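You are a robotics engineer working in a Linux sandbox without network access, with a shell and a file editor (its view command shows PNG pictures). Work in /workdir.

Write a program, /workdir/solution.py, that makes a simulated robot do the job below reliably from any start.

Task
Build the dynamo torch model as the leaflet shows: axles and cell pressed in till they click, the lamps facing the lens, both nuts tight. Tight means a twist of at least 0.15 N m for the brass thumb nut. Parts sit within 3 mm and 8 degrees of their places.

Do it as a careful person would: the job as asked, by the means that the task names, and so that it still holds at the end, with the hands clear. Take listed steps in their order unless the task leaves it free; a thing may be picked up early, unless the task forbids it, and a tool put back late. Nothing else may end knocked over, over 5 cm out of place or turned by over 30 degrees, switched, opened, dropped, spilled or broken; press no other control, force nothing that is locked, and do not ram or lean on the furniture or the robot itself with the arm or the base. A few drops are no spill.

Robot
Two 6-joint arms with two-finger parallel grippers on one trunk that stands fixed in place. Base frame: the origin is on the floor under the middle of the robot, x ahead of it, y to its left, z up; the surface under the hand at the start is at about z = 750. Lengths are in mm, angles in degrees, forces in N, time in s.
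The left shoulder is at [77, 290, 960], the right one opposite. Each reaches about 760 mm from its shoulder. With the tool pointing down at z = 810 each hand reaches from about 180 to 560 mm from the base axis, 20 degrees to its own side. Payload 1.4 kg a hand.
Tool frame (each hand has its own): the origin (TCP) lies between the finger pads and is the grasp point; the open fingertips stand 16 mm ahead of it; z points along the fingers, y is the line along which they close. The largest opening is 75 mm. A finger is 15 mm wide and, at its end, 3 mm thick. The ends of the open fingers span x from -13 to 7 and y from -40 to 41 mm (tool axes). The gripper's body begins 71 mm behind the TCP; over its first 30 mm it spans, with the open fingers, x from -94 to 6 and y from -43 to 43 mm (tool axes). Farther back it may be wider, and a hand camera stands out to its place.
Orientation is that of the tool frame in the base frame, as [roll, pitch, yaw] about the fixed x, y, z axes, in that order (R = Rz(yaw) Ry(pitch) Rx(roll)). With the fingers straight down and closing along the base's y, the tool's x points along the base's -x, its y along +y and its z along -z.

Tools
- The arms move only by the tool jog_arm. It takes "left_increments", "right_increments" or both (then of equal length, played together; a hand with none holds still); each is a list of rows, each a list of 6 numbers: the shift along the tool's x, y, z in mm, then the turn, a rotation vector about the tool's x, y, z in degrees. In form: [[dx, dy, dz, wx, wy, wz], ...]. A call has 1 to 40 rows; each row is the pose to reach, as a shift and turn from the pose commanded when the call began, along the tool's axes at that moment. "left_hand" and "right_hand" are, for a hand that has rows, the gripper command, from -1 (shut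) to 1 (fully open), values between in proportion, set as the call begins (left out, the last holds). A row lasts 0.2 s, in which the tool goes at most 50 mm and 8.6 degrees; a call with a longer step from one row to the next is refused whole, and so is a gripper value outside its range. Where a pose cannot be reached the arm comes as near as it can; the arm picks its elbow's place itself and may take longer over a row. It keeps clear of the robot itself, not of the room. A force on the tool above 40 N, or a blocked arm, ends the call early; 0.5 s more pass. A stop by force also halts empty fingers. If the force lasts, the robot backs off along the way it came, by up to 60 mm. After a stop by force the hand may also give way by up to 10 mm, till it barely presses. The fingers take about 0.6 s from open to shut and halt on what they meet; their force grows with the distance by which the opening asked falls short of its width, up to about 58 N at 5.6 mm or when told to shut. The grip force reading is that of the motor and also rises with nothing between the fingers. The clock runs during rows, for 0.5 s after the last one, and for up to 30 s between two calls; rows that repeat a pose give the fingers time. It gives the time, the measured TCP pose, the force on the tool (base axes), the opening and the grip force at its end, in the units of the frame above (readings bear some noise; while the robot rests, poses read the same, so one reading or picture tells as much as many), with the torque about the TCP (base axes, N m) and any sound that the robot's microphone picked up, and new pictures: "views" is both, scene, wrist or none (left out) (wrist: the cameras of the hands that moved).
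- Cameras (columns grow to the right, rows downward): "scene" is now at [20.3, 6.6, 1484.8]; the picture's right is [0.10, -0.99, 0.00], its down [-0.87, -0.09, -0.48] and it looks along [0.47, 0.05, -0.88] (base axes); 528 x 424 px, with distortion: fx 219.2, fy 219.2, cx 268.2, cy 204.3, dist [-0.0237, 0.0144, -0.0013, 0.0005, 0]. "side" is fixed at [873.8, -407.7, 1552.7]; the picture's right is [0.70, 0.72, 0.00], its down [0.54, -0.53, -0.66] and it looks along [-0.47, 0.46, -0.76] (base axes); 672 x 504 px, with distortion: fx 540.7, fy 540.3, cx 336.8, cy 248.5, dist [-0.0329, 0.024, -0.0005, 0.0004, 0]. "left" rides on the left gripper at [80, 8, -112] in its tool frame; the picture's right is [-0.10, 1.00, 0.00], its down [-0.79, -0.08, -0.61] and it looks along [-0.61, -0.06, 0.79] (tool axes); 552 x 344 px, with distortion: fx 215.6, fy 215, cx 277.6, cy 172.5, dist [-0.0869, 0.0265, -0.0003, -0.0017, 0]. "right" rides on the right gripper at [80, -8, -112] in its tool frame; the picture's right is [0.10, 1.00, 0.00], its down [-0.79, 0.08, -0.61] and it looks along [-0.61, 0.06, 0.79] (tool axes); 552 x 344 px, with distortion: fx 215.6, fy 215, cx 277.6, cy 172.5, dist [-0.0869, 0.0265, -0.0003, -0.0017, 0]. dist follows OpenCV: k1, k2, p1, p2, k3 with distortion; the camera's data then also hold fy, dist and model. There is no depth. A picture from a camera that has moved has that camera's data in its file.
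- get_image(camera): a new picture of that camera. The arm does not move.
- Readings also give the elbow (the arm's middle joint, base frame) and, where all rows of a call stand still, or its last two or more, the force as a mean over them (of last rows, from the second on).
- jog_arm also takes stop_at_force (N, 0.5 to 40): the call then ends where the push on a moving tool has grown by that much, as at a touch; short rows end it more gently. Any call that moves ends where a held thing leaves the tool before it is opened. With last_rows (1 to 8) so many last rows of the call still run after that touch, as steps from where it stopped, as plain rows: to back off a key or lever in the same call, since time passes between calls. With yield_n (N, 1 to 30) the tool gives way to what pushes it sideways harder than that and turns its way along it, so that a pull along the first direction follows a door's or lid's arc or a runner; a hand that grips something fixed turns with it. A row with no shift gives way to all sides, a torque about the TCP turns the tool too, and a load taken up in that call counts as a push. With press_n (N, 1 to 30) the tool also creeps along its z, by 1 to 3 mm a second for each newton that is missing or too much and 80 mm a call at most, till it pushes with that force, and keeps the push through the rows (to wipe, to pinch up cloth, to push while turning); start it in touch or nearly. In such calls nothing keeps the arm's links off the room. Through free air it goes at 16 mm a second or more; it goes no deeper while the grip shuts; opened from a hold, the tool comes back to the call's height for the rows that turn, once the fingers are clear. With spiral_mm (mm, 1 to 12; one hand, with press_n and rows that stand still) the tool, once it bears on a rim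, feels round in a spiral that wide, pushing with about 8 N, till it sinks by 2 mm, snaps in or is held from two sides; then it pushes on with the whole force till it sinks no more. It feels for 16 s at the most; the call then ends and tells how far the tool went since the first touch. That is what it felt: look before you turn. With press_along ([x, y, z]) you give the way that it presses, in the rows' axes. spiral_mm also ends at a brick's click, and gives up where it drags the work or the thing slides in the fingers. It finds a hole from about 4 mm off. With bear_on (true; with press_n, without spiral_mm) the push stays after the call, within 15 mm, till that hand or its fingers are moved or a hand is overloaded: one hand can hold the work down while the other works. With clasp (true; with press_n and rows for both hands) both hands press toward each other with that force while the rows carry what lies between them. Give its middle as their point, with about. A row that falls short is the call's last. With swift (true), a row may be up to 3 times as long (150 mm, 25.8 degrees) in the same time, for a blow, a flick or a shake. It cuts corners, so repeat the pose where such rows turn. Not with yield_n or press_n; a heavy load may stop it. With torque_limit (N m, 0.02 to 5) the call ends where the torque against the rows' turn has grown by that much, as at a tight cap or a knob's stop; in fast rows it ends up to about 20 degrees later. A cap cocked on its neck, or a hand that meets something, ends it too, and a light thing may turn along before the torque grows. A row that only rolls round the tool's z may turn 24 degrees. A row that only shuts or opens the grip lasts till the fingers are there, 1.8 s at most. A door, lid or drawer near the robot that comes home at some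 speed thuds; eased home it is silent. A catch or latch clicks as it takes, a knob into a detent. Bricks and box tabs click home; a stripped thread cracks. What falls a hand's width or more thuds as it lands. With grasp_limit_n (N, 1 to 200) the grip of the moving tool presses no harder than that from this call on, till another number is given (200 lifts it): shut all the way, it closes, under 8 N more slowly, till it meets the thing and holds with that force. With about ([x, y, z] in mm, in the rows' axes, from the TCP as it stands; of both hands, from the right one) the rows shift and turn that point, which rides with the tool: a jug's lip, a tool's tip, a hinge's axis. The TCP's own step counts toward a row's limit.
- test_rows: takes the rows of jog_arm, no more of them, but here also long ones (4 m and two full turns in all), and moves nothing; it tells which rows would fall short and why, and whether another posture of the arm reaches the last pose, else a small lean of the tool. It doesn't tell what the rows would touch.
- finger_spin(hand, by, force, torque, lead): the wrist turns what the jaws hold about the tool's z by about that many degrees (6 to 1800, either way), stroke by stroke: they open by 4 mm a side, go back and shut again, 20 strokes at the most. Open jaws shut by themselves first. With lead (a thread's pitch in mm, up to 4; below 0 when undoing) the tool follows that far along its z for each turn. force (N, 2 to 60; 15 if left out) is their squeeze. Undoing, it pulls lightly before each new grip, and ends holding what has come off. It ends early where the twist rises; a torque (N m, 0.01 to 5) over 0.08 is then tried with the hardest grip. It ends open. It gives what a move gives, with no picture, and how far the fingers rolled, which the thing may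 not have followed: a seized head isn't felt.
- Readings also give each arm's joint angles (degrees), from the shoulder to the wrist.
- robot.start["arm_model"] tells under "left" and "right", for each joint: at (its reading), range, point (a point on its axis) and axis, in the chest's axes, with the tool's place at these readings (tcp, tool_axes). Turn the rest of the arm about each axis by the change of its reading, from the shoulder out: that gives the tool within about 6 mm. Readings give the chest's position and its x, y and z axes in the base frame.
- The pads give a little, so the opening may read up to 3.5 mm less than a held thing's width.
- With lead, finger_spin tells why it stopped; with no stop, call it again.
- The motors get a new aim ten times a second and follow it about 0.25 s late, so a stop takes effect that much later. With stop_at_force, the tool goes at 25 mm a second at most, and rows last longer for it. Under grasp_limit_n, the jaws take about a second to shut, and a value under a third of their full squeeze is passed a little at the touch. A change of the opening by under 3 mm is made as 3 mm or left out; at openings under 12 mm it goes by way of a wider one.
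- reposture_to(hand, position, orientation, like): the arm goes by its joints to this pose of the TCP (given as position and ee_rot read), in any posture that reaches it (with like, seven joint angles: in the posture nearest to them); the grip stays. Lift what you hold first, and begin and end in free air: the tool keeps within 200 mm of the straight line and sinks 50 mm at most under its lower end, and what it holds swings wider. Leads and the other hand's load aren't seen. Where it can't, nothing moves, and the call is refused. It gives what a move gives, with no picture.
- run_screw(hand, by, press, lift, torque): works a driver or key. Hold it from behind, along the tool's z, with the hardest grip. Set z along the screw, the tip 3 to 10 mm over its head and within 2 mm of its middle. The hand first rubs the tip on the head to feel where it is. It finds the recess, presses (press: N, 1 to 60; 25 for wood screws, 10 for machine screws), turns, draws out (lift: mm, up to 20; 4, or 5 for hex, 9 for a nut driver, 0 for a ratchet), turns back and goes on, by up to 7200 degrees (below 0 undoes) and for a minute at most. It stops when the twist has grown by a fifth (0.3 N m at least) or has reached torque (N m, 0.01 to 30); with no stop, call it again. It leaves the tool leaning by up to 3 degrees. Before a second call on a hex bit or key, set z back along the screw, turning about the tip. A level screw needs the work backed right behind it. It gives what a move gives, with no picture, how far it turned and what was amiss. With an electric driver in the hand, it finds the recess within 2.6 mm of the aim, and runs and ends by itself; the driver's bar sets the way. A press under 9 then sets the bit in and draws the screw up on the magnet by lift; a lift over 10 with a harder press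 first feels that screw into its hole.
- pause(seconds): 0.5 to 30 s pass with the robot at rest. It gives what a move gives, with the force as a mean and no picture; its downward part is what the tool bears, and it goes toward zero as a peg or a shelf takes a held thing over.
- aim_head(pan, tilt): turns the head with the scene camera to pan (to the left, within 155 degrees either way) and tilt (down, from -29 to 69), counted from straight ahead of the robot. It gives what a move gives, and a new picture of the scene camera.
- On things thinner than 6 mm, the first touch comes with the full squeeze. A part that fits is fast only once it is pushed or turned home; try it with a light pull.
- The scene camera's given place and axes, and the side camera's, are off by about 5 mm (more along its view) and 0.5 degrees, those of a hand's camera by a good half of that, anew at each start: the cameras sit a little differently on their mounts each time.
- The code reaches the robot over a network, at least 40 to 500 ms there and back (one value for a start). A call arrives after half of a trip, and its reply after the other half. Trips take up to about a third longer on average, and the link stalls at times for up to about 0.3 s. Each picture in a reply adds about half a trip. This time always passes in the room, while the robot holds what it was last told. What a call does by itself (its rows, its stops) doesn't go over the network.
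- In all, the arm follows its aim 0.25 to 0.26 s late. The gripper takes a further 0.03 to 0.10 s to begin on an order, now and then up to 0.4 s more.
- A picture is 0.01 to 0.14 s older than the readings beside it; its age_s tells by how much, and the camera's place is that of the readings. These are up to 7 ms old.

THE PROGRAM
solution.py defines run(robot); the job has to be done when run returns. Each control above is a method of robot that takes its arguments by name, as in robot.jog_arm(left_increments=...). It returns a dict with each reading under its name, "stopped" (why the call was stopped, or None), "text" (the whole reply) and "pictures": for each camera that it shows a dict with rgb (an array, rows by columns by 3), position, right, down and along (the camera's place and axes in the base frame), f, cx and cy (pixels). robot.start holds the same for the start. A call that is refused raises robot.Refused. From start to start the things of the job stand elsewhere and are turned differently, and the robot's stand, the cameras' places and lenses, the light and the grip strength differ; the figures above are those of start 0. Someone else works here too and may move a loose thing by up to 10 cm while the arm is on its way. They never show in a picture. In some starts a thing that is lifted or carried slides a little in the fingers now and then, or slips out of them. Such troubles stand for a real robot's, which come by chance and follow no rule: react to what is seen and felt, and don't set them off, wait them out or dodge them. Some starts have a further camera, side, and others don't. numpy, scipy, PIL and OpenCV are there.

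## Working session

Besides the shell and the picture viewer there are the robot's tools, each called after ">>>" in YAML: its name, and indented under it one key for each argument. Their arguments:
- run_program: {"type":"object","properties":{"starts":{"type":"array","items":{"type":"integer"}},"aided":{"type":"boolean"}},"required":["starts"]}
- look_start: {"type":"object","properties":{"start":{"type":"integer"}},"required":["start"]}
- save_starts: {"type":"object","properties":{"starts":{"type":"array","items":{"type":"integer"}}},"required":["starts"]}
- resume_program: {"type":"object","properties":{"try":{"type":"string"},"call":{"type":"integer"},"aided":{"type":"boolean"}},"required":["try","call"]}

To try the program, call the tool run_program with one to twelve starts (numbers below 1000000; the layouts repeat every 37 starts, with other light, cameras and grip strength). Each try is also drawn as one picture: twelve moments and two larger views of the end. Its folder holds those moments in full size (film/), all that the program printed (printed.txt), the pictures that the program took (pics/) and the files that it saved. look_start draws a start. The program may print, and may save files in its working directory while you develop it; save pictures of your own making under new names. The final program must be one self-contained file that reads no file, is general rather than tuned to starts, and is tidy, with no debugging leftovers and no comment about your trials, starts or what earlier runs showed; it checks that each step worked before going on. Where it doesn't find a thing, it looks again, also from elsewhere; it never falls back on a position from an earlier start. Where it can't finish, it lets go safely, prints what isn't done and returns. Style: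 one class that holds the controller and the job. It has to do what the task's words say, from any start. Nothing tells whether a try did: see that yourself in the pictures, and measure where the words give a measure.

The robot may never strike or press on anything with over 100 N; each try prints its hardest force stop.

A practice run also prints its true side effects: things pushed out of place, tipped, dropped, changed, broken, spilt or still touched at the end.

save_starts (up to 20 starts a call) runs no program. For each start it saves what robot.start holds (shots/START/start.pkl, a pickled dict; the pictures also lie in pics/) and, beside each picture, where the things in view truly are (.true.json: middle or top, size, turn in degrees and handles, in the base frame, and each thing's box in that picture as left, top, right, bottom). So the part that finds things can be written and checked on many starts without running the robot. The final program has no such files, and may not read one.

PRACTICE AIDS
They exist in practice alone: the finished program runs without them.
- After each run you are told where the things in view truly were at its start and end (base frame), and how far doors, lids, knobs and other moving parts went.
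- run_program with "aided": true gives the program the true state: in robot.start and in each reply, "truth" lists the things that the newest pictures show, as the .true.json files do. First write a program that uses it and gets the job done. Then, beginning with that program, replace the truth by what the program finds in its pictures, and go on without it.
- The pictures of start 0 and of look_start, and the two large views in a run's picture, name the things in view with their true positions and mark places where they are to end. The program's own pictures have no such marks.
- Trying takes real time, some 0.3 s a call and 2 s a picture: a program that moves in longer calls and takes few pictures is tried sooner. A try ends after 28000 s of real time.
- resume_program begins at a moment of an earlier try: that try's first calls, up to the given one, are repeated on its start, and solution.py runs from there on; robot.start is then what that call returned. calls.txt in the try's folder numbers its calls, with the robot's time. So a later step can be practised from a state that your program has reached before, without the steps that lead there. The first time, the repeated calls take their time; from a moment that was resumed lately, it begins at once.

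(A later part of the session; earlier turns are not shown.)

```bash
cd /workdir && cat src/a_geometry.py src/b_arm.py
```

```text
"""Builds the dynamo torch model with two arms, guided by their wrist cameras."""
from types import SimpleNamespace as Record

import cv2
import numpy as np
from scipy.optimize import least_squares
from scipy.sparse.csgraph import dijkstra
from scipy.spatial.transform import Rotation

X, Y, Z = np.eye(3)


# ---------------------------------------------------------------- rigid frames (mm, degrees)

def turn(vector):
    """Rotation matrix of a rotation vector."""
    return cv2.Rodrigues(np.radians(np.asarray(vector, float)))[0]


def turn_of(matrix):
    """Rotation vector of a rotation matrix."""
    return Rotation.from_matrix(matrix[..., :3, :3]).as_rotvec(degrees=True)


def frame(place=(0, 0, 0), axes=None):
    pose = np.eye(4)
    pose[:3, 3] = place
    if axes is not None:
        pose[:3, :3] = axes
    return pose


def flat(x, y, z, yaw=0.0):
    """An upright frame, turned about the vertical."""
    return frame((x, y, z), turn(Z * yaw))


def inverse(pose):
    return frame(-pose[:3, 3] @ pose[:3, :3], pose[:3, :3].T)


def carry(pose, points):
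    """Points of a frame in the frame's parent."""
    return np.asarray(points, float) @ pose[:3, :3].T + pose[:3, 3]


def nudge(pose, step, pivot=None):
    """The pose shifted by step[:3] and turned by step[3:] about the pivot, in the parent's axes."""
    pivot = pose[:3, 3] if pivot is None else pivot
    axes = turn(step[3:])
    return frame(axes @ (pose[:3, 3] - pivot) + pivot + step[:3], axes @ pose[:3, :3])


def gap(goal, pose):
    """The step that nudges pose to goal."""
    return np.r_[goal[:3, 3] - pose[:3, 3], turn_of(goal[:3, :3] @ pose[:3, :3].T)]


def length(vector):
    return np.linalg.norm(vector, axis=-1)


def unit(vector):
    return vector / np.maximum(length(vector), 1e-9)[..., None]


def heading(vector):
    return np.degrees(np.arctan2(vector[1], vector[0]))


def wrap(angle, period=360.0):
    return (angle + period / 2) % period - period / 2


def angle_between(a, b):
    return np.degrees(np.arccos(np.clip(unit(a) @ unit(b), -1, 1)))


# ---------------------------------------------------------------- shapes: outlines raised to prisms

def circle(radius, x=0.0, y=0.0):
    angle = np.linspace(0, 2 * np.pi, 4 * int(3.5 + radius / 5), endpoint=False)
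    radius *= 1 + (np.pi / len(angle)) ** 2 / 3
    return np.c_[x + radius * np.cos(angle), y + radius * np.sin(angle)]


def oblong(x0, x1, y0, y1, corner=0.0):
    """A rectangle with rounded corners, counter-clockwise from the (x1, y0) corner."""
    points = []
    for k, (x, y) in enumerate(((x1 - corner, y0 + corner), (x1 - corner, y1 - corner),
                                (x0 + corner, y1 - corner), (x0 + corner, y0 + corner))):
        angle = np.radians(90 * k - 90 + np.linspace(0, 90, 6 if corner else 1))
        points += list(np.c_[x + corner * np.cos(angle), y + corner * np.sin(angle)])
    return np.array(points)


def prism(outline, z0, z1, colour, holes=(), pose=None, spacing=2.0):
    """A counter-clockwise outline with holes, raised from z0 to z1, and sample points along its rims."""
    loops = [np.asarray(outline, float)] + [np.asarray(hole, float)[::-1] for hole in holes]
    start = np.vstack(loops)
    side = np.vstack([np.roll(loop, -1, 0) - loop for loop in loops])
    before = np.vstack([loop - np.roll(loop, 1, 0) for loop in loops])
    counts = np.maximum(1, np.round(length(side) / spacing)).astype(int)
    index = np.repeat(np.arange(len(start)), counts)
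    share = np.concatenate([(np.arange(n) + 0.5) / n for n in counts])
    rim = start[index] + side[index] * share[:, None]
    return Record(pose=np.eye(4) if pose is None else pose, start=start, side=side, before=before,
                  low=np.r_[start.min(0), z0], high=np.r_[start.max(0), z1], colour=colour,
                  rim=rim, tangent=unit(side)[index], spacing=spacing,
                  breaks=np.cumsum([len(loop) for loop in loops])[:-1])


def cross2(a, b):
    return a[..., 0] * b[..., 1] - a[..., 1] * b[..., 0]


def placed(shape, pose):
    """The prisms of a shape, each with its pose in the world."""
    return [(solid, pose @ solid.pose) for solid in shape]


def rebased(shape, pose):
    """The same shape in a frame in which its own has this pose."""
    return [Record(**{**vars(solid), "pose": pose @ solid.pose}) for solid in shape]


def blocked(solid, pose, eyes, points, margin):
    """For each eye and each point: whether the box round a solid, grown by a margin, lies between them."""
    start, end = carry(inverse(pose), eyes)[:, None], carry(inverse(pose), points)
    a, b = ((side - start) / (end - start + 1e-9) for side in (solid.low - margin, solid.high + margin))
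    return np.maximum(np.minimum(a, b).max(-1), 0) < np.minimum(np.maximum(a, b).min(-1), 1)


def cast(solids, eye, rays):
    """For each ray: the distance to the first solid that it meets, that solid's index and the surface normal."""
    reach = np.full(len(rays), np.inf)
    which = np.full(len(rays), -1)
    normal = np.zeros((len(rays), 3))
    for number, (solid, pose) in enumerate(solids):
        axes = pose[:3, :3]
        origin = (eye - pose[:3, 3]) @ axes
        local = rays @ axes + 1e-9
        a, b = (solid.low - origin) / local, (solid.high - origin) / local
        enter, leave = np.minimum(a, b).max(1), np.maximum(a, b).min(1)
        index = np.flatnonzero((enter <= leave) & (leave > 0) & (enter < reach))
        if not len(index):
            continue
        local = local[index]
        offset = solid.start - origin[:2]
        facing = cross2(offset, solid.side) < 0
        best, face = np.full(len(index), np.inf), np.zeros((len(index), 3))
        if facing.any():
            side, corner = solid.side[facing], offset[facing]
            slant = cross2(local[:, None], side)
            far = cross2(corner, side) / slant
            along = cross2(corner, local[:, None]) / slant
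            height = origin[2] + far * local[:, 2:]
            far[(far < 0) | (along < 0) | (along > 1) | (height < solid.low[2]) | (height > solid.high[2])] = np.inf
            best = far.min(1)
            face[:, :2] = unit(side)[far.argmin(1)][:, ::-1] * (1, -1)
        if not solid.low[2] <= origin[2] <= solid.high[2]:
            above = origin[2] > solid.high[2]
            far = (b if above else a)[index, 2]
            spot = (local[:, :2] * far[:, None])[:, None] - offset
            straddle = (spot[..., 1] >= 0) != (spot[..., 1] >= solid.side[:, 1])
            left = (cross2(solid.side, spot) > 0) == (solid.side[:, 1] > 0)
            cap = ((straddle & left).sum(1) % 2 == 1) & (far > 0) & (far < best)
            best[cap], face[cap] = far[cap], Z if above else -Z
        nearer = best < reach[index]
        index = index[nearer]
        reach[index], which[index], normal[index] = best[nearer], number, face[nearer] @ axes.T
    return reach, which, normal


def outline_points(solid, pose, eye):
    """Points and directions along the edges of a prism that can show from the eye."""
    origin = (eye - pose[:3, 3]) @ pose[:3, :3]
    facing = cross2(solid.tangent, solid.rim - origin[:2]) > 0
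    points, tangents = [], []
    for z, cap in ((solid.low[2], origin[2] < solid.low[2]), (solid.high[2], origin[2] > solid.high[2])):
        shown = facing | cap
        points.append(np.c_[solid.rim[shown], np.full(shown.sum(), z)])
        tangents.append(np.c_[solid.tangent[shown], np.zeros(shown.sum())])
    offset = solid.start - origin[:2]
    corners = solid.start[(cross2(offset, solid.side) < 0) != (cross2(offset, solid.before) < 0)]
    count = max(1, round((solid.high[2] - solid.low[2]) / solid.spacing))
    for z in solid.low[2] + (np.arange(count) + 0.5) / count * (solid.high[2] - solid.low[2]):
        points.append(np.c_[corners, np.full(len(corners), z)])
        tangents.append(np.tile(Z, (len(corners), 1)))
    return carry(pose, np.vstack(points)), np.vstack(tangents) @ pose[:3, :3].T


# ---------------------------------------------------------------- cameras

def make_view(picture):
    """A picture with its lens and the pose that the robot gives for it."""
    axes = Rotation.from_matrix(np.array([picture["right"], picture["down"], picture["along"]], float).T)
    return Record(rgb=np.ascontiguousarray(picture["rgb"]), gain=np.ones(3, np.float32),
                  pose=frame(picture["position"], axes.as_matrix()),
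                  focal=np.array([picture["f"], picture.get("fy", picture["f"])], float),
                  centre=np.array([picture["cx"], picture["cy"]], float),
                  dist=np.array(picture.get("dist", np.zeros(5)), float), hidden=None, solids=[])


def move_view(view, move):
    view.pose, view.solids = move @ view.pose, [(solid, move @ pose) for solid, pose in view.solids]


def distort(view, plain):
    k1, k2, p1, p2, k3 = view.dist
    x, y = plain[..., 0], plain[..., 1]
    r2 = x * x + y * y
    gain = 1 + r2 * (k1 + r2 * (k2 + r2 * k3))
    return np.stack([x * gain + 2 * p1 * x * y + p2 * (r2 + 2 * x * x),
                     y * gain + p1 * (r2 + 2 * y * y) + 2 * p2 * x * y], -1)


def project(view, points):
    local = (points - view.pose[:3, 3]) @ view.pose[:3, :3]
    plain = np.clip(local[..., :2] / np.maximum(local[..., 2:], 1.0), -3, 3)
    return distort(view, plain) * view.focal + view.centre


def rays_of(view, pixels):
    seen = (np.asarray(pixels, float) - view.centre) / view.focal
    plain = seen.copy()
    for _ in range(6):
        plain += seen - distort(view, plain)
    return unit(np.concatenate([plain, np.ones_like(plain[..., :1])], -1)) @ view.pose[:3, :3].T


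def on_level(view, pixels, z):
    """Where the rays through the pixels meet the height z."""
    rays, eye = rays_of(view, pixels), view.pose[:3, 3]
    return eye + rays * ((z - eye[2]) / np.minimum(rays[..., 2:], -1e-3))


def in_sight(view, pixels, border=2):
    """Which pixels lie in the picture and aren't covered by the hand."""
    rows, columns = view.rgb.shape[:2]
    u, v = np.round(pixels[..., 0]).astype(int), np.round(pixels[..., 1]).astype(int)
    inside = (u >= border) & (u < columns - border) & (v >= border) & (v < rows - border)
    if view.hidden is not None:
        inside &= ~view.hidden[np.clip(v, 0, rows - 1), np.clip(u, 0, columns - 1)]
    return inside


def sample(view, pixels):
    """The balanced colours at a two-dimensional array of pixels."""
    pixels = pixels.astype(np.float32)
    return cv2.remap(view.rgb, pixels, None, cv2.INTER_LINEAR, borderMode=cv2.BORDER_REPLICATE) * view.gain


# ---------------------------------------------------------------- arm kinematics

DOWN = np.diag([-1.0, 1.0, -1.0])
MOVING_JOINTS = [0, 1, 3, 4, 5, 6]
SQUARE_POSTURE = np.array([0.0, 0.0, 90.0, 90.0, 90.0, 0.0])


def spin(axis, angles):
    """Rotation matrices about one unit axis for an array of angles."""
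    angles = np.radians(np.asarray(angles, float))[..., None, None]
    cross = np.cross(np.eye(3), axis)
    return np.eye(3) + np.sin(angles) * cross + (1 - np.cos(angles)) * (cross @ cross)


def frames(places, axes):
    poses = np.zeros(np.broadcast_shapes(places.shape[:-1], axes.shape[:-2]) + (4, 4))
    poses[..., :3, :3], poses[..., :3, 3], poses[..., 3, 3] = axes, places, 1
    return poses


def forward(chain, angles):
    """The tool's pose at these joint angles, with each joint's point and axis."""
    moved, points, axes = np.eye(4), [], []
    for k, (point, axis) in enumerate(zip(chain.points, chain.axes)):
        about = spin(axis, angles[..., k] - chain.angles[k])
        moved = moved @ frames(point - about @ point, about)
        points.append(moved[..., :3, :3] @ point + moved[..., :3, 3])
        axes.append(moved[..., :3, :3] @ axis)
    return moved @ chain.tool, np.stack(points, -2), np.stack(axes, -2)


def make_chain(start, hand):
    """An arm's joints in the base frame, brought to the square posture, with the lengths that its inverse needs."""
    model, chest = start["arm_model"][hand], np.array(start["chest position"], float)
    at, limits, points, axes = (np.array(model[key], float)[MOVING_JOINTS] for key in ("at", "range", "point", "axis"))
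    given = Record(angles=at, points=points + chest, axes=unit(axes),
                   tool=frame(chest + model["tcp"], Rotation.from_matrix(np.array(model["tool_axes"]).T).as_matrix()))
    tool, points, axes = forward(given, SQUARE_POSTURE)
    points[:, 1], points[2, 0] = points[0, 1], points[1, 0]
    wrist = np.array([points[3, 0], points[0, 1], points[4, 2]])
    points[5] = wrist
    limits[2, 0] = heading((points[3] - points[2])[::2]) + 10
    return Record(angles=SQUARE_POSTURE, points=points, axes=np.round(axes), limits=limits,
                  tool=frame((tool[0, 3], points[0, 1], tool[2, 3]), DOWN),
                  wrist=(wrist - tool[:3, 3]) * (-1, 0, -1))


def backward(chain, poses):
    """The joint angles for tool poses; a pose out of reach gives angles beyond the limits."""
    base, shoulder, elbow, bend = chain.points[:4]
    wrist = poses[..., :3, :3] @ chain.wrist + poses[..., :3, 3] - base
    swing = np.degrees(np.arctan2(wrist[..., 1], wrist[..., 0]))
    m = spin(Z, -swing) @ poses[..., :3, :3] @ DOWN
    pitch = np.arctan2(m[..., 0, 2], m[..., 2, 2])
    drop = bend[2] - chain.points[5, 2]
    out = length(wrist[..., :2]) + base[0] - shoulder[0] + drop * np.sin(pitch)
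    up = wrist[..., 2] + base[2] - shoulder[2] + drop * np.cos(pitch)
    upper, fore = length(elbow - shoulder), length(bend - elbow)
    cosine = (out ** 2 + up ** 2 - upper ** 2 - fore ** 2) / (2 * upper * fore)
    fold = np.arccos(np.clip(cosine, -1, 1))
    lift = np.arctan2(out, up) - np.arctan2(fore * np.sin(fold), upper + fore * np.cos(fold))
    kink = np.arctan2(bend[2] - elbow[2], bend[0] - elbow[0])
    return np.stack([swing * chain.axes[0, 2], np.degrees(lift), np.degrees(fold + kink),
                     np.degrees(pitch - lift - fold - kink) + 180,
                     90 - np.degrees(np.arcsin(np.clip(m[..., 1, 2], -1, 1))) * chain.axes[4, 0],
                     np.degrees(np.arctan2(m[..., 1, 0], m[..., 1, 1])) * chain.axes[5, 2]], -1)


# An arm's errors: its joints' zeros, their give under the arm's weight, the camera's mount, the arm's foot, the
# shift that makes up for the zeros in the trimmed posture (it fades as the arm stretches) and the first joint's play.
ZEROS, GIVE, MOUNT, FOOT = (slice(k, k + 6) for k in range(0, 24, 6))
TRIM, FADE, PLAY = slice(24, 27), 27, 28
USUAL_ERRORS = np.array([0, 0, .4, 0, 0, 0, 0, .05, -.02, .26, .26, 0] + [0] * 12 + [0, 0, -0.9, 27, 0.08])
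ERROR_SPREAD = np.array([1, 1, 1, 3, 3, 3, .01, .04, .08, .25, .3, .01, 3, 3, 3, .3, .3, .3,
                         10, 10, 5, .4, .5, .6, 1.7, 1.7, 1.7, 3, .04])
TRIMMED_POSTURE = np.array([0.0, 32.0, 124.0, 24.0, 90.0, 0.0])
LINK_MASSES = np.array([0.8, 1.0, 0.4, 0.8])
LINKS_CARRIED = np.arange(6)[:, None] <= np.array([1, 2, 3, 5])


def sag(chain, errors, angles):
    """By how much the links' angles differ from the motors'."""
    tool, points, axes = forward(chain, angles)
    middles = np.stack([points[..., 1:3, :].mean(-2), points[..., 2:4, :].mean(-2), points[..., 4, :],
                        tool[..., :3, :] @ (-30, 0, -80, 1)], -2)
    moment = ((middles[..., None, :, :] - points[..., None, :]) * (LINKS_CARRIED * LINK_MASSES)[..., None]).sum(-2)
    return errors[ZEROS] + errors[GIVE] * (np.cross(moment, -0.00981 * Z) * axes).sum(-1)


def trim(chain, errors, angles=None):
    """The shift of the tool that comes on top of the joints' errors."""
    tools = forward(chain, TRIMMED_POSTURE + np.outer((0, 1), sag(chain, errors, TRIMMED_POSTURE)))[0]
    shift = tools[0, :3, 3] - tools[1, :3, 3] + errors[TRIM]
    if angles is None:
        return shift
    shoulder, elbow, wrist = np.moveaxis(forward(chain, angles)[1][..., 1:4, :], -2, 0)
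    fold = length(np.cross(unit(elbow - shoulder), unit(wrist - elbow)))
    return shift * np.minimum(1, errors[FADE] * fold / (np.abs(unit(wrist - shoulder) @ shift) + 1e-6))[..., None]


def shifted(poses, shift):
    return frames(poses[..., :3, 3] + shift, poses[..., :3, :3])


def foot_of(errors):
    return nudge(np.eye(4), errors[FOOT], np.array([350.0, 0.0, 780.0]))


def true_tool(chain, errors, angles, slack=0.0):
    """Where the tool truly is at these motor angles; slack is the side (-1 to 1) that the first motor pushed last."""
    links = angles + sag(chain, errors, angles) - np.multiply.outer(slack * errors[PLAY], np.eye(6)[0])
    return foot_of(errors) @ shifted(forward(chain, links)[0], trim(chain, errors, angles))


def motor_angles(chain, errors, poses):
    """The motor angles that truly bring the tool to the poses."""
    poses, shift = inverse(foot_of(errors)) @ poses, trim(chain, errors)
    for _ in range(6):
        links = backward(chain, shifted(poses, -shift))
        angles = links - sag(chain, errors, links - errors[ZEROS])
        shift, before = trim(chain, errors, angles), shift
        if np.abs(shift - before).max() < 0.05:
            break
    return angles


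def joint_room(chain, errors, poses):
    """By how many degrees the poses stay within the joints' limits, both as they are and as they are read.

    The degrees of a stretched elbow count half, as they give little reach.
    """
    poses = inverse(foot_of(errors)) @ poses
    angles = np.stack([backward(chain, poses), backward(chain, shifted(poses, -trim(chain, errors))) - errors[ZEROS]])
    return np.minimum((angles - chain.limits[:, 0]) * (1, 1, 0.5, 1, 1, 1), chain.limits[:, 1] - angles).min((0, -1))


def sighting_misses(chain, errors, mount, sightings):
    """How far each sighting of a landmark puts it from its place."""
    angles, slack, seen, places = (np.array([vars(s)[key] for s in sightings])
                                   for key in ("angles", "slack", "seen", "place"))
    implied = true_tool(chain, errors, angles, slack) @ nudge(mount, errors[MOUNT]) @ seen
    return np.c_[implied[:, :3, 3] - places[:, :3, 3], turn_of(places[:, :3, :3].swapaxes(1, 2) @ implied[:, :3, :3])]


def fit_errors(chain, errors, mount, sightings):
    """The arm's errors that best explain its camera's sightings of landmarks."""
    def residuals(scaled):
        misses = sighting_misses(chain, USUAL_ERRORS + scaled * ERROR_SPREAD, mount, sightings)
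        misses = (misses / [0.5, 0.5, 0.4, 0.4, 0.15, 0.12]).ravel()
        return np.r_[misses / (1 + (misses / 3) ** 2) ** 0.25, scaled]

    return USUAL_ERRORS + least_squares(residuals, (errors - USUAL_ERRORS) / ERROR_SPREAD, max_nfev=20).x * ERROR_SPREAD
```

```bash
cd /workdir && cat src/c_fit.py src/d_models.py src/e_find.py
```

```text
# ---------------------------------------------------------------- fitting shapes to pictures

def shade(solids, which, normal):
    """The colours that hit surfaces should show; NaN where that can't be told: on metal and on pale toothed sides."""
    table = np.array([COLOURS[solid.colour] for solid, _ in solids] + [COLOURS["table"]], float)
    pale = np.array([solid.colour == "ivory" for solid, _ in solids] + [False])[which]
    upward = np.where(which < 0, 1.0, np.clip(normal[:, 2], 0, 1))
    return table[which] * np.where(pale & (upward < 0.5), np.nan, 0.5 + 0.5 * upward)[:, None]


def find_edges(view, shape, pose, around=(), most=500):
    """The edge points of a shape that should show in a view, with the colour step expected across each."""
    eye, own = view.pose[:3, 3], placed(shape, pose)
    found = [outline_points(solid, place, eye) for solid, place in own]
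    points, tangents = np.vstack([f[0] for f in found]), np.vstack([f[1] for f in found])
    pixels = project(view, points)
    run = project(view, points + tangents) - pixels
    keep = np.flatnonzero(in_sight(view, pixels, 4) & (length(run) > 0.15))
    keep = keep[::max(1, len(keep) // (2 * most))]
    points, tangents, pixels, run = points[keep], tangents[keep], pixels[keep], run[keep]
    across = unit(run)[:, ::-1] * (1, -1)
    solids = own + list(around) + view.solids
    rays = rays_of(view, np.vstack([pixels - 0.8 * across, pixels, pixels + 0.8 * across]))
    reach, which, normal = cast(solids, eye, rays)
    colours = shade(solids, which, normal).reshape(3, -1, 3)
    reach, which = reach.reshape(3, -1), which.reshape(3, -1)
    distance = length(points - eye)
    mine = (which >= 0) & (which < len(own))
    covered = (reach[1] < distance - 0.8) | (~mine & (reach < distance - 4)).any(0)
    step = colours[2] - colours[0]
    unknown = np.isnan(step).any(1)
    strength = np.where(unknown, 0.3, length(np.nan_to_num(step)) / (length(np.nan_to_num(colours).sum(0)) / 3 + 30))
    normal = normal.reshape(3, -1, 3)
    crease = (which[0] != which[2]) | ((normal[0] * normal[2]).sum(1) < 0.7)
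    mirrored = (np.isnan(colours[..., 0]) & (normal[..., 2] < 0.5))[::2].any(0) & (mine[0] != mine[2])
    keep = ~covered & (strength > 0.12) & (mine[0] | mine[2]) & crease
    return Record(view=view, points=carry(inverse(pose), points[keep]), tangents=tangents[keep] @ pose[:3, :3],
                  step=unit(np.nan_to_num(step[keep])), unknown=unknown[keep],
                  weight=(np.minimum(length(run), 1.5) * np.where(mirrored, 0.4, 1))[keep])


def measure_edges(edges, pose, span):
    """For each edge point: its normal in the picture, and the contrast along it from -span to span pixels."""
    view, points = edges.view, carry(pose, edges.points)
    pixels = project(view, points)
    along = unit(project(view, points + edges.tangents @ pose[:3, :3].T) - pixels)
    across = along[:, ::-1] * (1, -1)
    offsets = np.arange(-2 * span - 2, 2 * span + 3) / 2
    line = pixels[:, None] + across[:, None] * offsets[:, None]
    profile = sum(sample(view, line + k * along[:, None]) for k in (-1, 0, 1)) / 3
    step = profile[:, 4:] + profile[:, 3:-1] - profile[:, 1:-3] - profile[:, :-4]
    level = length(profile[:, 2:-2].mean(1))[:, None] + 60
    contrast = np.where(edges.unknown[:, None], length(step), (step * edges.step[:, None]).sum(2)) / (2 * level)
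    return points, across, contrast * in_sight(view, line[:, 2:-2], 1)


def edge_offsets(contrast, span):
    """The likeliest edge in each contrast profile: its offset in pixels and how clear it is (0 to 1)."""
    offsets = np.arange(-2 * span + 1, 2 * span) / 2
    middle = contrast[:, 1:-1]
    peak = (middle >= contrast[:, :-2]) & (middle > contrast[:, 2:])
    merit = np.where(peak, np.minimum(middle, 0.1 + 0.4 * middle), 0) * np.exp(-(offsets / span) ** 2)
    best, rows = merit.argmax(1), np.arange(len(contrast))
    a, b, c = (contrast[rows, best + k] for k in range(3))
    shift = np.clip(0.25 * (a - c) / np.minimum(a - 2 * b + c, -1e-6), -0.25, 0.25)
    return offsets[best] + shift, np.clip((b - 0.02) / 0.08, 0, 1) * (merit[rows, best] > 0)


def pixel_jacobian(view, points, across, pivot):
    """How far the points move along their normals in the picture for a nudge about the pivot."""
    pixels = project(view, points)
    shift = np.stack([((project(view, points + 0.1 * axis) - pixels) * across).sum(1) * 10 for axis in (X, Y, Z)], 1)
    return np.c_[shift, np.radians(np.cross(points - pivot, shift))]


def fit_shape(views, shape, pose, spread, around=(), spans=(6, 4, 3, 2, 2), home=None):
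    """Moves a shape till its edges lie on those of the pictures.

    spread is how far it may be from home, as six standard deviations or as a covariance of the nudge.
    The result holds the pose, the share of edges that were found, and that share in the weakest direction.
    """
    home = pose if home is None else home
    spread = np.asarray(spread, float)
    prior = np.linalg.inv(spread) if spread.ndim == 2 else np.diag(spread ** -2.0)
    result = Record(pose=pose, share=0.0, weakest=0.0, count=0)
    edge_sets, drift = [], np.inf
    for span in spans:
        if drift > 1.5:
            edge_sets, drift = [find_edges(view, shape, pose, around) for view in views], 0.0
            edge_sets = [edges for edges in edge_sets if len(edges.points) > 3]
            if not edge_sets:
                return result
        rows, misses, clear, weights = [], [], [], []
        for edges in edge_sets:
            points, across, contrast = measure_edges(edges, pose, span)
            miss, clarity = edge_offsets(contrast, span)
            rows.append(pixel_jacobian(edges.view, points, across, pose[:3, 3]))
            misses.append(miss)
            clear.append(clarity)
            weights.append(edges.weight)
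        rows, misses, clear, weights = np.vstack(rows), *map(np.concatenate, (misses, clear, weights))
        step, pull = np.zeros(6), prior @ gap(home, pose)
        for scale in np.geomspace(span, max(0.6, span / 4), 6):
            weight = weights * clear / (1 + ((misses - rows @ step) / scale) ** 2) ** 2
            information = (rows * weight[:, None]).T @ rows
            step = np.linalg.solve(information + prior, rows.T @ (weight * misses) + pull)
        pose = nudge(pose, step)
        drift += np.abs(rows @ step).max()
        found = weights * clear * np.exp(-((misses - rows @ step) / 1.2) ** 2)
        share, shifts = found.sum() / weights.sum(), rows[:, :3]
        shown, due = ((shifts.T * w) @ shifts + 0.03 * w @ length(shifts) ** 2 * np.eye(3) for w in (found, weights))
        result = Record(pose=pose, share=share, weakest=np.linalg.eigvals(np.linalg.solve(due, shown)).real.min(),
                        count=found.sum())
    return result


# ---------------------------------------------------------------- the things of the job (mm)

TABLE_TOP, BOARD_TOP = 750.0, 760.0
METAL = (np.nan, np.nan, np.nan)
COLOURS = dict(table=(200, 200, 200), board=(215, 195, 155), brown=(144, 112, 86), blue=(76, 119, 179), steel=METAL,
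               orange=(225, 115, 65), black=(55, 55, 58), white=(225, 225, 225), copper=(175, 100, 55),
               grey=(80, 80, 84), yellow=(195, 170, 90), red=(190, 50, 45), green=(55, 135, 70),
               amber=(205, 188, 120), glass=(125, 165, 170), brass=(190, 145, 45), hand=(45, 45, 47),
               ivory=(225, 225, 225), silver=(170, 170, 170))

# The case's frame: x toward the lens, y away from the lever's side, z up from what it stands on.
FLOOR = 26.0
HOLE_A, HOLE_B, HOLE_LEVER = (-70.3, 17.1), (-18.0, 31.7), (15.2, -24.0)
STUDS, CELL_RING = ((-128.8, 12.4), (62.35, 12.4)), (30.2, 40.4)


def disc(radius, z0, z1, colour, bore=0.0, at=(0.0, 0.0)):
    return prism(circle(radius, *at), z0, z1, colour, [circle(bore, *at)] if bore else [])


def block(x0, x1, y0, y1, z0, z1, colour, wall=0.0, spacing=2.0):
    hollow = [oblong(x0 + wall, x1 - wall, y0 + wall, y1 - wall)] if wall else []
    return prism(oblong(x0, x1, y0, y1), z0, z1, colour, hollow, spacing=spacing)


def case_shape():
    outer, inner = oblong(-145.8, 145.8, -42.9, 67.7, 14.1), oblong(-142.7, 142.7, -39.8, 64.6, 10.9)
    rim = np.vstack([[4.2, -42.9], outer, [-75.6, -42.9], [-75.6, -39.8], inner[::-1], [4.2, -39.8]])
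    holes = [circle(4.3, *at) for at in (HOLE_A, HOLE_B, HOLE_LEVER)]
    return [block(-155, 155, -78, 78, 2.4, FLOOR - 8, "brown", spacing=3),
            prism(outer, FLOOR - 8, FLOOR, "blue", holes, spacing=3),
            prism(rim, FLOOR, FLOOR + 8.6, "blue", spacing=3),
            block(42.5, 74.2, -34.8, -13.4, FLOOR, FLOOR + 8.1, "blue", 2.6, 3),
            *(block(x0, x1, -16.1, 40.8, FLOOR, FLOOR + 10.9, "blue", 2.6, 3)
              for x0, x1 in ((77.0, 94.0), (99.1, 126.0), (128.3, 140.0))),
            disc(14.7, FLOOR, FLOOR + 7.7, "blue", 11.8, CELL_RING),
            *(disc(2.9, FLOOR, FLOOR + 64.5, "steel", at=at) for at in STUDS),
            *(disc(2.7, FLOOR - 8, FLOOR + 10.8, "steel", at=at) for at in ((-85.4, -47.7), (-82.8, -70.7)))]


CASE = case_shape()

# The board's frame lies on its top, with the axes of the robot's base when it stands square.
CUPS = ((132, -215), (132, -270), (132, -325))
BOARD = [block(-163, 177, -378, 378, -10, 0, "board", spacing=6),
         *(disc(8.6, 0, 16, "board", 5.6, at) for at in CUPS),
         *(disc(2.5, 0, 10, "board", at=(67, y)) for y in (-215, -270)),
         *(block(-46.7, 10.7, y - half, y + half, 0, 9, "board", 2.4)
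           for y, half in ((-210, 8.4), (-275, 13.5), (-340, 6))),
         *(block(105, 169, y - 4, y + 4, 0, 14, "board") for y in (-60, 60))]
CLUTTER = [block(70, 300, -680, -433, -10, 16, "board"),
           disc(88, -10, 10, "red", at=(0, -540)), disc(55, -10, 40, "red", at=(0, -540)),
           block(235, 420, 255, 460, -10, 70, "orange"), block(280, 600, -900, 900, -10, 500, "white")]
TABLE = block(-205, 235, -445, 460, -30, -10, "table", spacing=6)
BLANKET = block(-230, 235, -430, 460, 0, 52, "table", spacing=50)
STAND = block(-200, 166, -435, 435, 805, 866, "black", spacing=50)
OVERHANG = 12.0
COLUMNS = [disc(radius, 866, 1500, "black", at=(x, y)) for radius, x, y in ((78, 60, -300), (95, 0, 0), (78, 60, 300))]


# A part's frame lies in the middle of its underside, with the axes of the case when it is fitted.
SIDEWAYS = frame(axes=np.array([Y, Z, X]).T)
HALF_TURN, UPSIDE_DOWN = turn(Z * 180), turn(Y * 180)
ON_SIDE, ON_FACE = turn(X * 90), turn(Y * 90)
LEVER_HANDLE = flat(0, 0, 0, 199.5)


def stub(radius, x0, x1, colour, y, z):
    return prism(circle(radius, y, z), x0, x1, colour, pose=SIDEWAYS)


def arc(radius, first, last, count):
    angle = np.radians(np.linspace(first, last, count))
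    return radius * np.c_[np.cos(angle), np.sin(angle)]


def lever_shape():
    outline = np.vstack([arc(11.6, 37, 323, 16), arc(69.5, -5.8, -53.2, 9), arc(83.2, -53.2, -4.8, 9),
                         arc(7, -90, 90, 7) + (118.4, 0)])
    return [prism(outline, 0, 10, "orange", [circle(4.1)], LEVER_HANDLE)]


def surface_points(shape, spacing):
    """Points on the rims and sides of a shape."""
    points = []
    for solid in shape:
        rim = solid.rim[::max(1, round(spacing / solid.spacing))]
        for z in np.linspace(solid.low[2], solid.high[2], 2 + int((solid.high[2] - solid.low[2]) / (2 * spacing))):
            points.append(carry(solid.pose, np.c_[rim, np.full(len(rim), z)]))
    return np.vstack(points)


def make_kind(name, shape, holds, round=False, twins=(), lookalikes=(), marks=(), lying=(), colour=None, bore=0.0,
              clarity=0.75, body=None, stubby=False):
    """A kind of part.

    holds are the places where it can be pinched. twins are the turns that leave it the same, lookalikes those that
    only its marks tell apart, and lying those that bring it to its other ways of resting. clarity is the share of
    its edges that good pictures show. body is its solid core, where teeth make it look wider. A stubby part has
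    much the same edges however it lies.
    """
    points = surface_points(body or shape, 4 if len(shape[0].rim) < 150 else 8)
    middle = (points.min(0) + points.max(0)) / 2

    def about_middle(turns):
        return [frame(middle - axes @ middle, axes) for axes in (np.eye(3), *turns)]

    return Record(name=name, shape=shape, holds=holds, round=round, points=points, middle=middle, marks=marks,
                  height=points[:, 2].max(), radius=length(points - middle).max(), twins=about_middle(twins),
                  lookalikes=about_middle(lookalikes), attitudes=[np.eye(3), *lying], colour=colour or shape[0].colour,
                  rests=[axes @ other for axes in (np.eye(3), *lying) if np.abs(axes).max(0).min() > 0.99
                         for other in (np.eye(3), *lookalikes)],
                  bore=bore, clarity=clarity, toothed=bool(body), stubby=stubby, grips=None)


def spot_mark(pose, inner, outer, contrast):
    """A round spot on the face whose normal is the pose's z: a ring within it differs from a ring round it."""
    rings = np.vstack([arc(radius, 0, 330, 12) for radius in (inner, outer)])
    return Record(points=carry(pose, np.c_[rings, np.zeros(24)]), weights=np.repeat([1, -1], 12) / 12,
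                  normal=pose[:3, 2], contrast=contrast)


def rib_mark(pose, halves, period, contrast):
    """Ribs that run along y on the face whose normal is the pose's z."""
    x, y = (values.ravel() for values in np.meshgrid(*(np.linspace(-half, half, 4 * half + 1) for half in halves)))
    wave = np.exp(2j * np.pi * x / period) * np.cos(0.5 * np.pi * x / halves[0])
    return Record(points=carry(pose, np.c_[x, y, 0 * x]), weights=2 * (wave - wave.mean()) / np.abs(wave).sum(),
                  normal=pose[:3, 2], contrast=contrast)


def hold(width, axis, across, heights, pose=None, merit=0.0):
    """Two faces that lie a width apart along x or y: their extent the other way, and upward."""
    return Record(width=width, across=across, heights=heights, merit=merit,
                  pose=(np.eye(4) if pose is None else pose) @ flat(0, 0, 0, 90 * (axis == "x")))


def wheel(name, radius, height, colour, bore=0.0, shape=None, clarity=0.75, teeth=0.0):
    return make_kind(name, shape or [disc(radius + teeth, 0, height, colour, bore)],
                     [hold(2 * radius, "y", (0, 0), (0, height))], round=True, twins=[UPSIDE_DOWN],
                     lying=[ON_FACE] * (radius < 20), colour=colour, bore=bore, clarity=clarity,
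                     body=[disc(radius, 0, height, colour)] if teeth else None)


def box_holds(length_x, length_y, height, merit_y=0.0):
    across_x, across_y = (-length_x / 2, length_x / 2), (-length_y / 2, length_y / 2)
    return [hold(length_x, "x", across_y, (0, height)), hold(length_y, "y", across_x, (0, height), merit=merit_y),
            hold(height, "y", across_x, across_y, frame(Z * height / 2, ON_SIDE), merit_y - 1)]


AXLE = wheel("axle", 4, 54, "steel", shape=[disc(3.6, 0, 54, "steel")], clarity=0.62)
AXLE_END = [disc(3.6, 38, 54, "steel")]
COIL = wheel("coil", 22, 11, "copper", 4.1, [disc(22, 0, 1.6, "grey"), disc(20, 1.6, 9.4, "copper"),
                                             disc(22, 9.4, 11, "grey", 4.1), disc(18.2, -0.05, 11.05, "copper", 8.8)])
BLACK_PINION = wheel("black pinion", 11.4, 24, "black", 4.3, clarity=0.62, teeth=1.5)
WHITE_PINION = wheel("white pinion", 11.2, 14, "ivory", 4.3, clarity=0.58, teeth=1.5)
FLYWHEEL = wheel("flywheel", 26.8, 12, "steel", 4.1)
SLEEVE = wheel("sleeve", 7.9, 48, "black", 3.3)
LEVER = make_kind("lever", lever_shape(), [hold(14, "y", (14, 66), (0, 10), LEVER_HANDLE),
                                           hold(14, "y", (86, 118), (0, 10), LEVER_HANDLE)],
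                  lying=[UPSIDE_DOWN], bore=4.1)
GEAR = make_kind("yellow gear", [disc(43.2, 0, 8.3, "yellow"), disc(11.1, 8.3, 19, "yellow", 4.1)],
                 [hold(22, "y", (0, 0), (8.3, 19))], round=True, bore=4.1, clarity=0.5)
SWITCH = make_kind("switch", [block(-12, 12, -7, 7, 0, 20.3, "red")], box_holds(24, 14, 20), twins=[HALF_TURN],
                   lookalikes=[UPSIDE_DOWN], marks=[rib_mark(frame((0, 0, 20.3)), (10, 4), 4.2, 0.012)],
                   lying=[ON_SIDE, ON_FACE], stubby=True)
CELL = make_kind("cell", [disc(10.8, 0, 23.5, "green"), disc(7.3, 23.5, 24.5, "steel")],
                 [hold(22, "y", (0, 0), (0, 23.5))], round=True, lookalikes=[UPSIDE_DOWN],
                 marks=[spot_mark(frame((0, 0, 24)), 3.5, 9, 0.17)], lying=[ON_FACE])
LAMP_BOARD = make_kind("lamp board", [block(-4.9, 4.9, -25, 25, 0, 11.7, "black"),
                                      block(-1.5, 1.5, -25, 25, 11.7, 40, "green"),
                                      *(stub(3.9, 1.5, 11, "white", y, 24.7) for y in (-15, 0, 15))],
                       [hold(50, "y", (-1.5, 1.5), (0, 40))], lying=[ON_FACE, ON_FACE.T], colour="green", clarity=0.6)
REFLECTOR = make_kind("reflector", [block(-10, 10, -25, 25, 0, 36, "steel")], box_holds(20, 50, 36),
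                      lookalikes=[HALF_TURN, UPSIDE_DOWN, HALF_TURN @ UPSIDE_DOWN], lying=[ON_FACE],
                      marks=[spot_mark(frame((10 * side, y, 24.4), turn(Y * 90 * side)), inner, outer, 0.2)
                             for side, inner, outer in ((1, 4.8, 7.8), (-1, 1.2, 5)) for y in (-15, 0, 15)])
LENS = make_kind("lens", [block(-2.5, 2.5, -25, 25, 0, 40, "amber")], box_holds(5, 50, 40, -1.5),
                 twins=[HALF_TURN, UPSIDE_DOWN, HALF_TURN @ UPSIDE_DOWN], lying=[ON_FACE], clarity=0.62)
COVER = make_kind("cover", [prism(oblong(-110, 110, -27, 27, 12), 0, 5, "glass", [circle(3.5, x) for x in (-95.5, 95.5)])],
                  [hold(54, "y", (-60, 60), (0, 5))], twins=[HALF_TURN, UPSIDE_DOWN, HALF_TURN @ UPSIDE_DOWN],
                  clarity=0.62)
NUT = make_kind("nut", [disc(12, 6, 15, "brass", 3), disc(5.5, 0, 6, "brass", 3)], [hold(24, "y", (0, 0), (6, 15))],
                round=True, lying=[turn(Y * 42), ON_FACE, UPSIDE_DOWN], bore=3.0, clarity=0.68, stubby=True)


def make_step(kind, place, z, travel, click=False):
    """One part's place in the case's frame; it is guided over the last millimetres of its travel down to it."""
    span = 0 if kind.round or kind is LEVER else np.abs(kind.points[:, :2]).max()
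    return Record(kind=kind, seat=frame((*place, z)), travel=travel, click=click, span=span, part=None, done=False,
                  rocks=z + travel == AXLE_TOP)


AXLE_TOP, STUD_TOP, COVER_TOP, THREAD = FLOOR + 46, FLOOR + 64.5, FLOOR + 53, 5.0
LEAFLET = [*((AXLE, hole, FLOOR - 8, 8, True) for hole in (HOLE_A, HOLE_B, HOLE_LEVER)),
           *((kind, hole, z, AXLE_TOP - z) for kind, hole, z in (
               (COIL, HOLE_B, FLOOR), (BLACK_PINION, HOLE_A, FLOOR), (LEVER, HOLE_LEVER, FLOOR),
               (FLYWHEEL, HOLE_B, FLOOR + 11), (GEAR, HOLE_A, FLOOR + 24), (WHITE_PINION, HOLE_B, FLOOR + 23))),
           (SWITCH, (58.35, -24.1), FLOOR, 8.1), (CELL, CELL_RING, FLOOR, 7.7, True),
           *((kind, (x, 12.35), FLOOR, 10.9) for kind, x in ((LAMP_BOARD, 85.5), (REFLECTOR, 112.55), (LENS, 134.15))),
           *((SLEEVE, stud, FLOOR, STUD_TOP - FLOOR) for stud in STUDS),
           (COVER, np.mean(STUDS, 0), FLOOR + 48, STUD_TOP - FLOOR - 48),
           *((NUT, stud, COVER_TOP + THREAD, STUD_TOP - COVER_TOP - THREAD) for stud in STUDS)]

# The holders on the board, and the order in which loose parts are looked for: the most distinct ones first.
HOLDERS = [*((AXLE, flat(*cup, 0)) for cup in CUPS), (LENS, flat(-18, -340, 0, -90)), (COVER, flat(137, 0, 14, -90))]
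SEARCH_ORDER = [COVER, LEVER, GEAR, COIL, SWITCH, CELL, LAMP_BOARD, NUT, LENS, BLACK_PINION, SLEEVE, WHITE_PINION,
                FLYWHEEL, REFLECTOR, AXLE]


# ---------------------------------------------------------------- finding things

def make_grid(middle, reach, cell):
    """Points of a level grid round a middle, as rows along x and columns along y."""
    x, y = (m + np.arange(-r, r + cell / 2, cell) for m, r in zip(middle[:2], reach))
    return np.stack(np.broadcast_arrays(x[:, None], y[None], 0.0), -1)


def scan(views, shape, pose, offsets, around, span):
    """How well a shape's edges would match the pictures at each offset from a pose (0 to 1)."""
    total, weight = np.zeros(len(offsets)), 1e-6
    for view in views:
        edges = find_edges(view, shape, pose, around, 25)
        if len(edges.points) < 4:
            continue
        points = carry(pose, edges.points)
        run = project(view, points + edges.tangents @ pose[:3, :3].T) - project(view, points)
        across, pixels = span * unit(run)[:, ::-1] * (1, -1), project(view, points + offsets[:, None])
        ahead, behind = sample(view, pixels + across), sample(view, pixels - across)
        step = np.where(edges.unknown, 0.7 * length(ahead - behind), ((ahead - behind) * edges.step).sum(-1))
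        contrast = np.clip(step / (length(ahead + behind) / 2 + 60) / 0.2, -0.5, 1)
        total += (contrast * in_sight(view, pixels)) @ edges.weight
        weight += edges.weight.sum()
    return total / weight


def find_oblong(evidence, grid, halves, yaws):
    """The level pose of the oblong that has most evidence along the inside of its rim and least along the outside."""
    cell = grid[1, 0, 0] - grid[0, 0, 0]
    window, guesses = make_grid((0, 0), [cell * (length(halves) // cell + 6)] * 2, cell), []
    for yaw in yaws:
        beyond = (np.abs(window @ turn(Z * yaw))[..., :2] - halves).max(-1)
        band = (-np.clip(beyond / cell, -1, 1) * (np.abs(beyond) < 28)).astype(np.float32)
        score = cv2.filter2D(evidence.astype(np.float32), -1, band, borderType=cv2.BORDER_CONSTANT)
        guesses.append((score.max(), *grid.reshape(-1, 3)[score.argmax(), :2], yaw))
    _, x, y, yaw = max(guesses)
    return flat(x, y, BOARD_TOP, yaw)


def find_case(views, around, spread):
    """The best fit of the case anywhere in the pictures, found by its blue tray."""
    grid, blue = make_grid((420, 80), (360, 600), 6) + Z * (BOARD_TOP + FLOOR), 0
    for view in views:
        pixels = project(view, grid)
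        red, _, bluish = np.moveaxis(sample(view, pixels), -1, 0)
        blue += in_sight(view, pixels) * np.where(bluish > 1.45 * red + 6, 1, -0.3)
    tray = find_oblong(blue, grid, (146, 55), np.arange(0, 180, 4.0))
    poses = [tray @ flat(0, 0, 0, half) @ frame((0, -12.4, 0)) for half in (0, 180)]
    return max((fit_shape(views, CASE, pose, spread, around, (14, 10, 8, 6, 4, 3, 2, 2)) for pose in poses),
               key=lambda fit: fit.share)


def find_board(view, around):
    """The best fit of the wooden board on the white table."""
    grid = make_grid((420, 80), (330, 660), 6) + Z * BOARD_TOP
    pixels = project(view, grid)
    colours = sample(view, pixels) + 1
    warmth = np.log(colours[..., 0] / colours[..., 2])
    bright = in_sight(view, pixels) & (colours[..., 0] > 0.6 * np.percentile(colours[..., 0], 80))
    wooden = np.clip((warmth - np.percentile(warmth[bright], 20) - 0.12) / 0.08, -1, 1)
    pose = find_oblong(wooden * bright, grid, (170, 378), np.arange(-20, 21, 2.0)) @ frame((-7, 0, 0))
    return fit_shape([view], BOARD, pose, (5, 5, 0.01, 0.01, 0.01, 1), around, (3, 2, 2))
```

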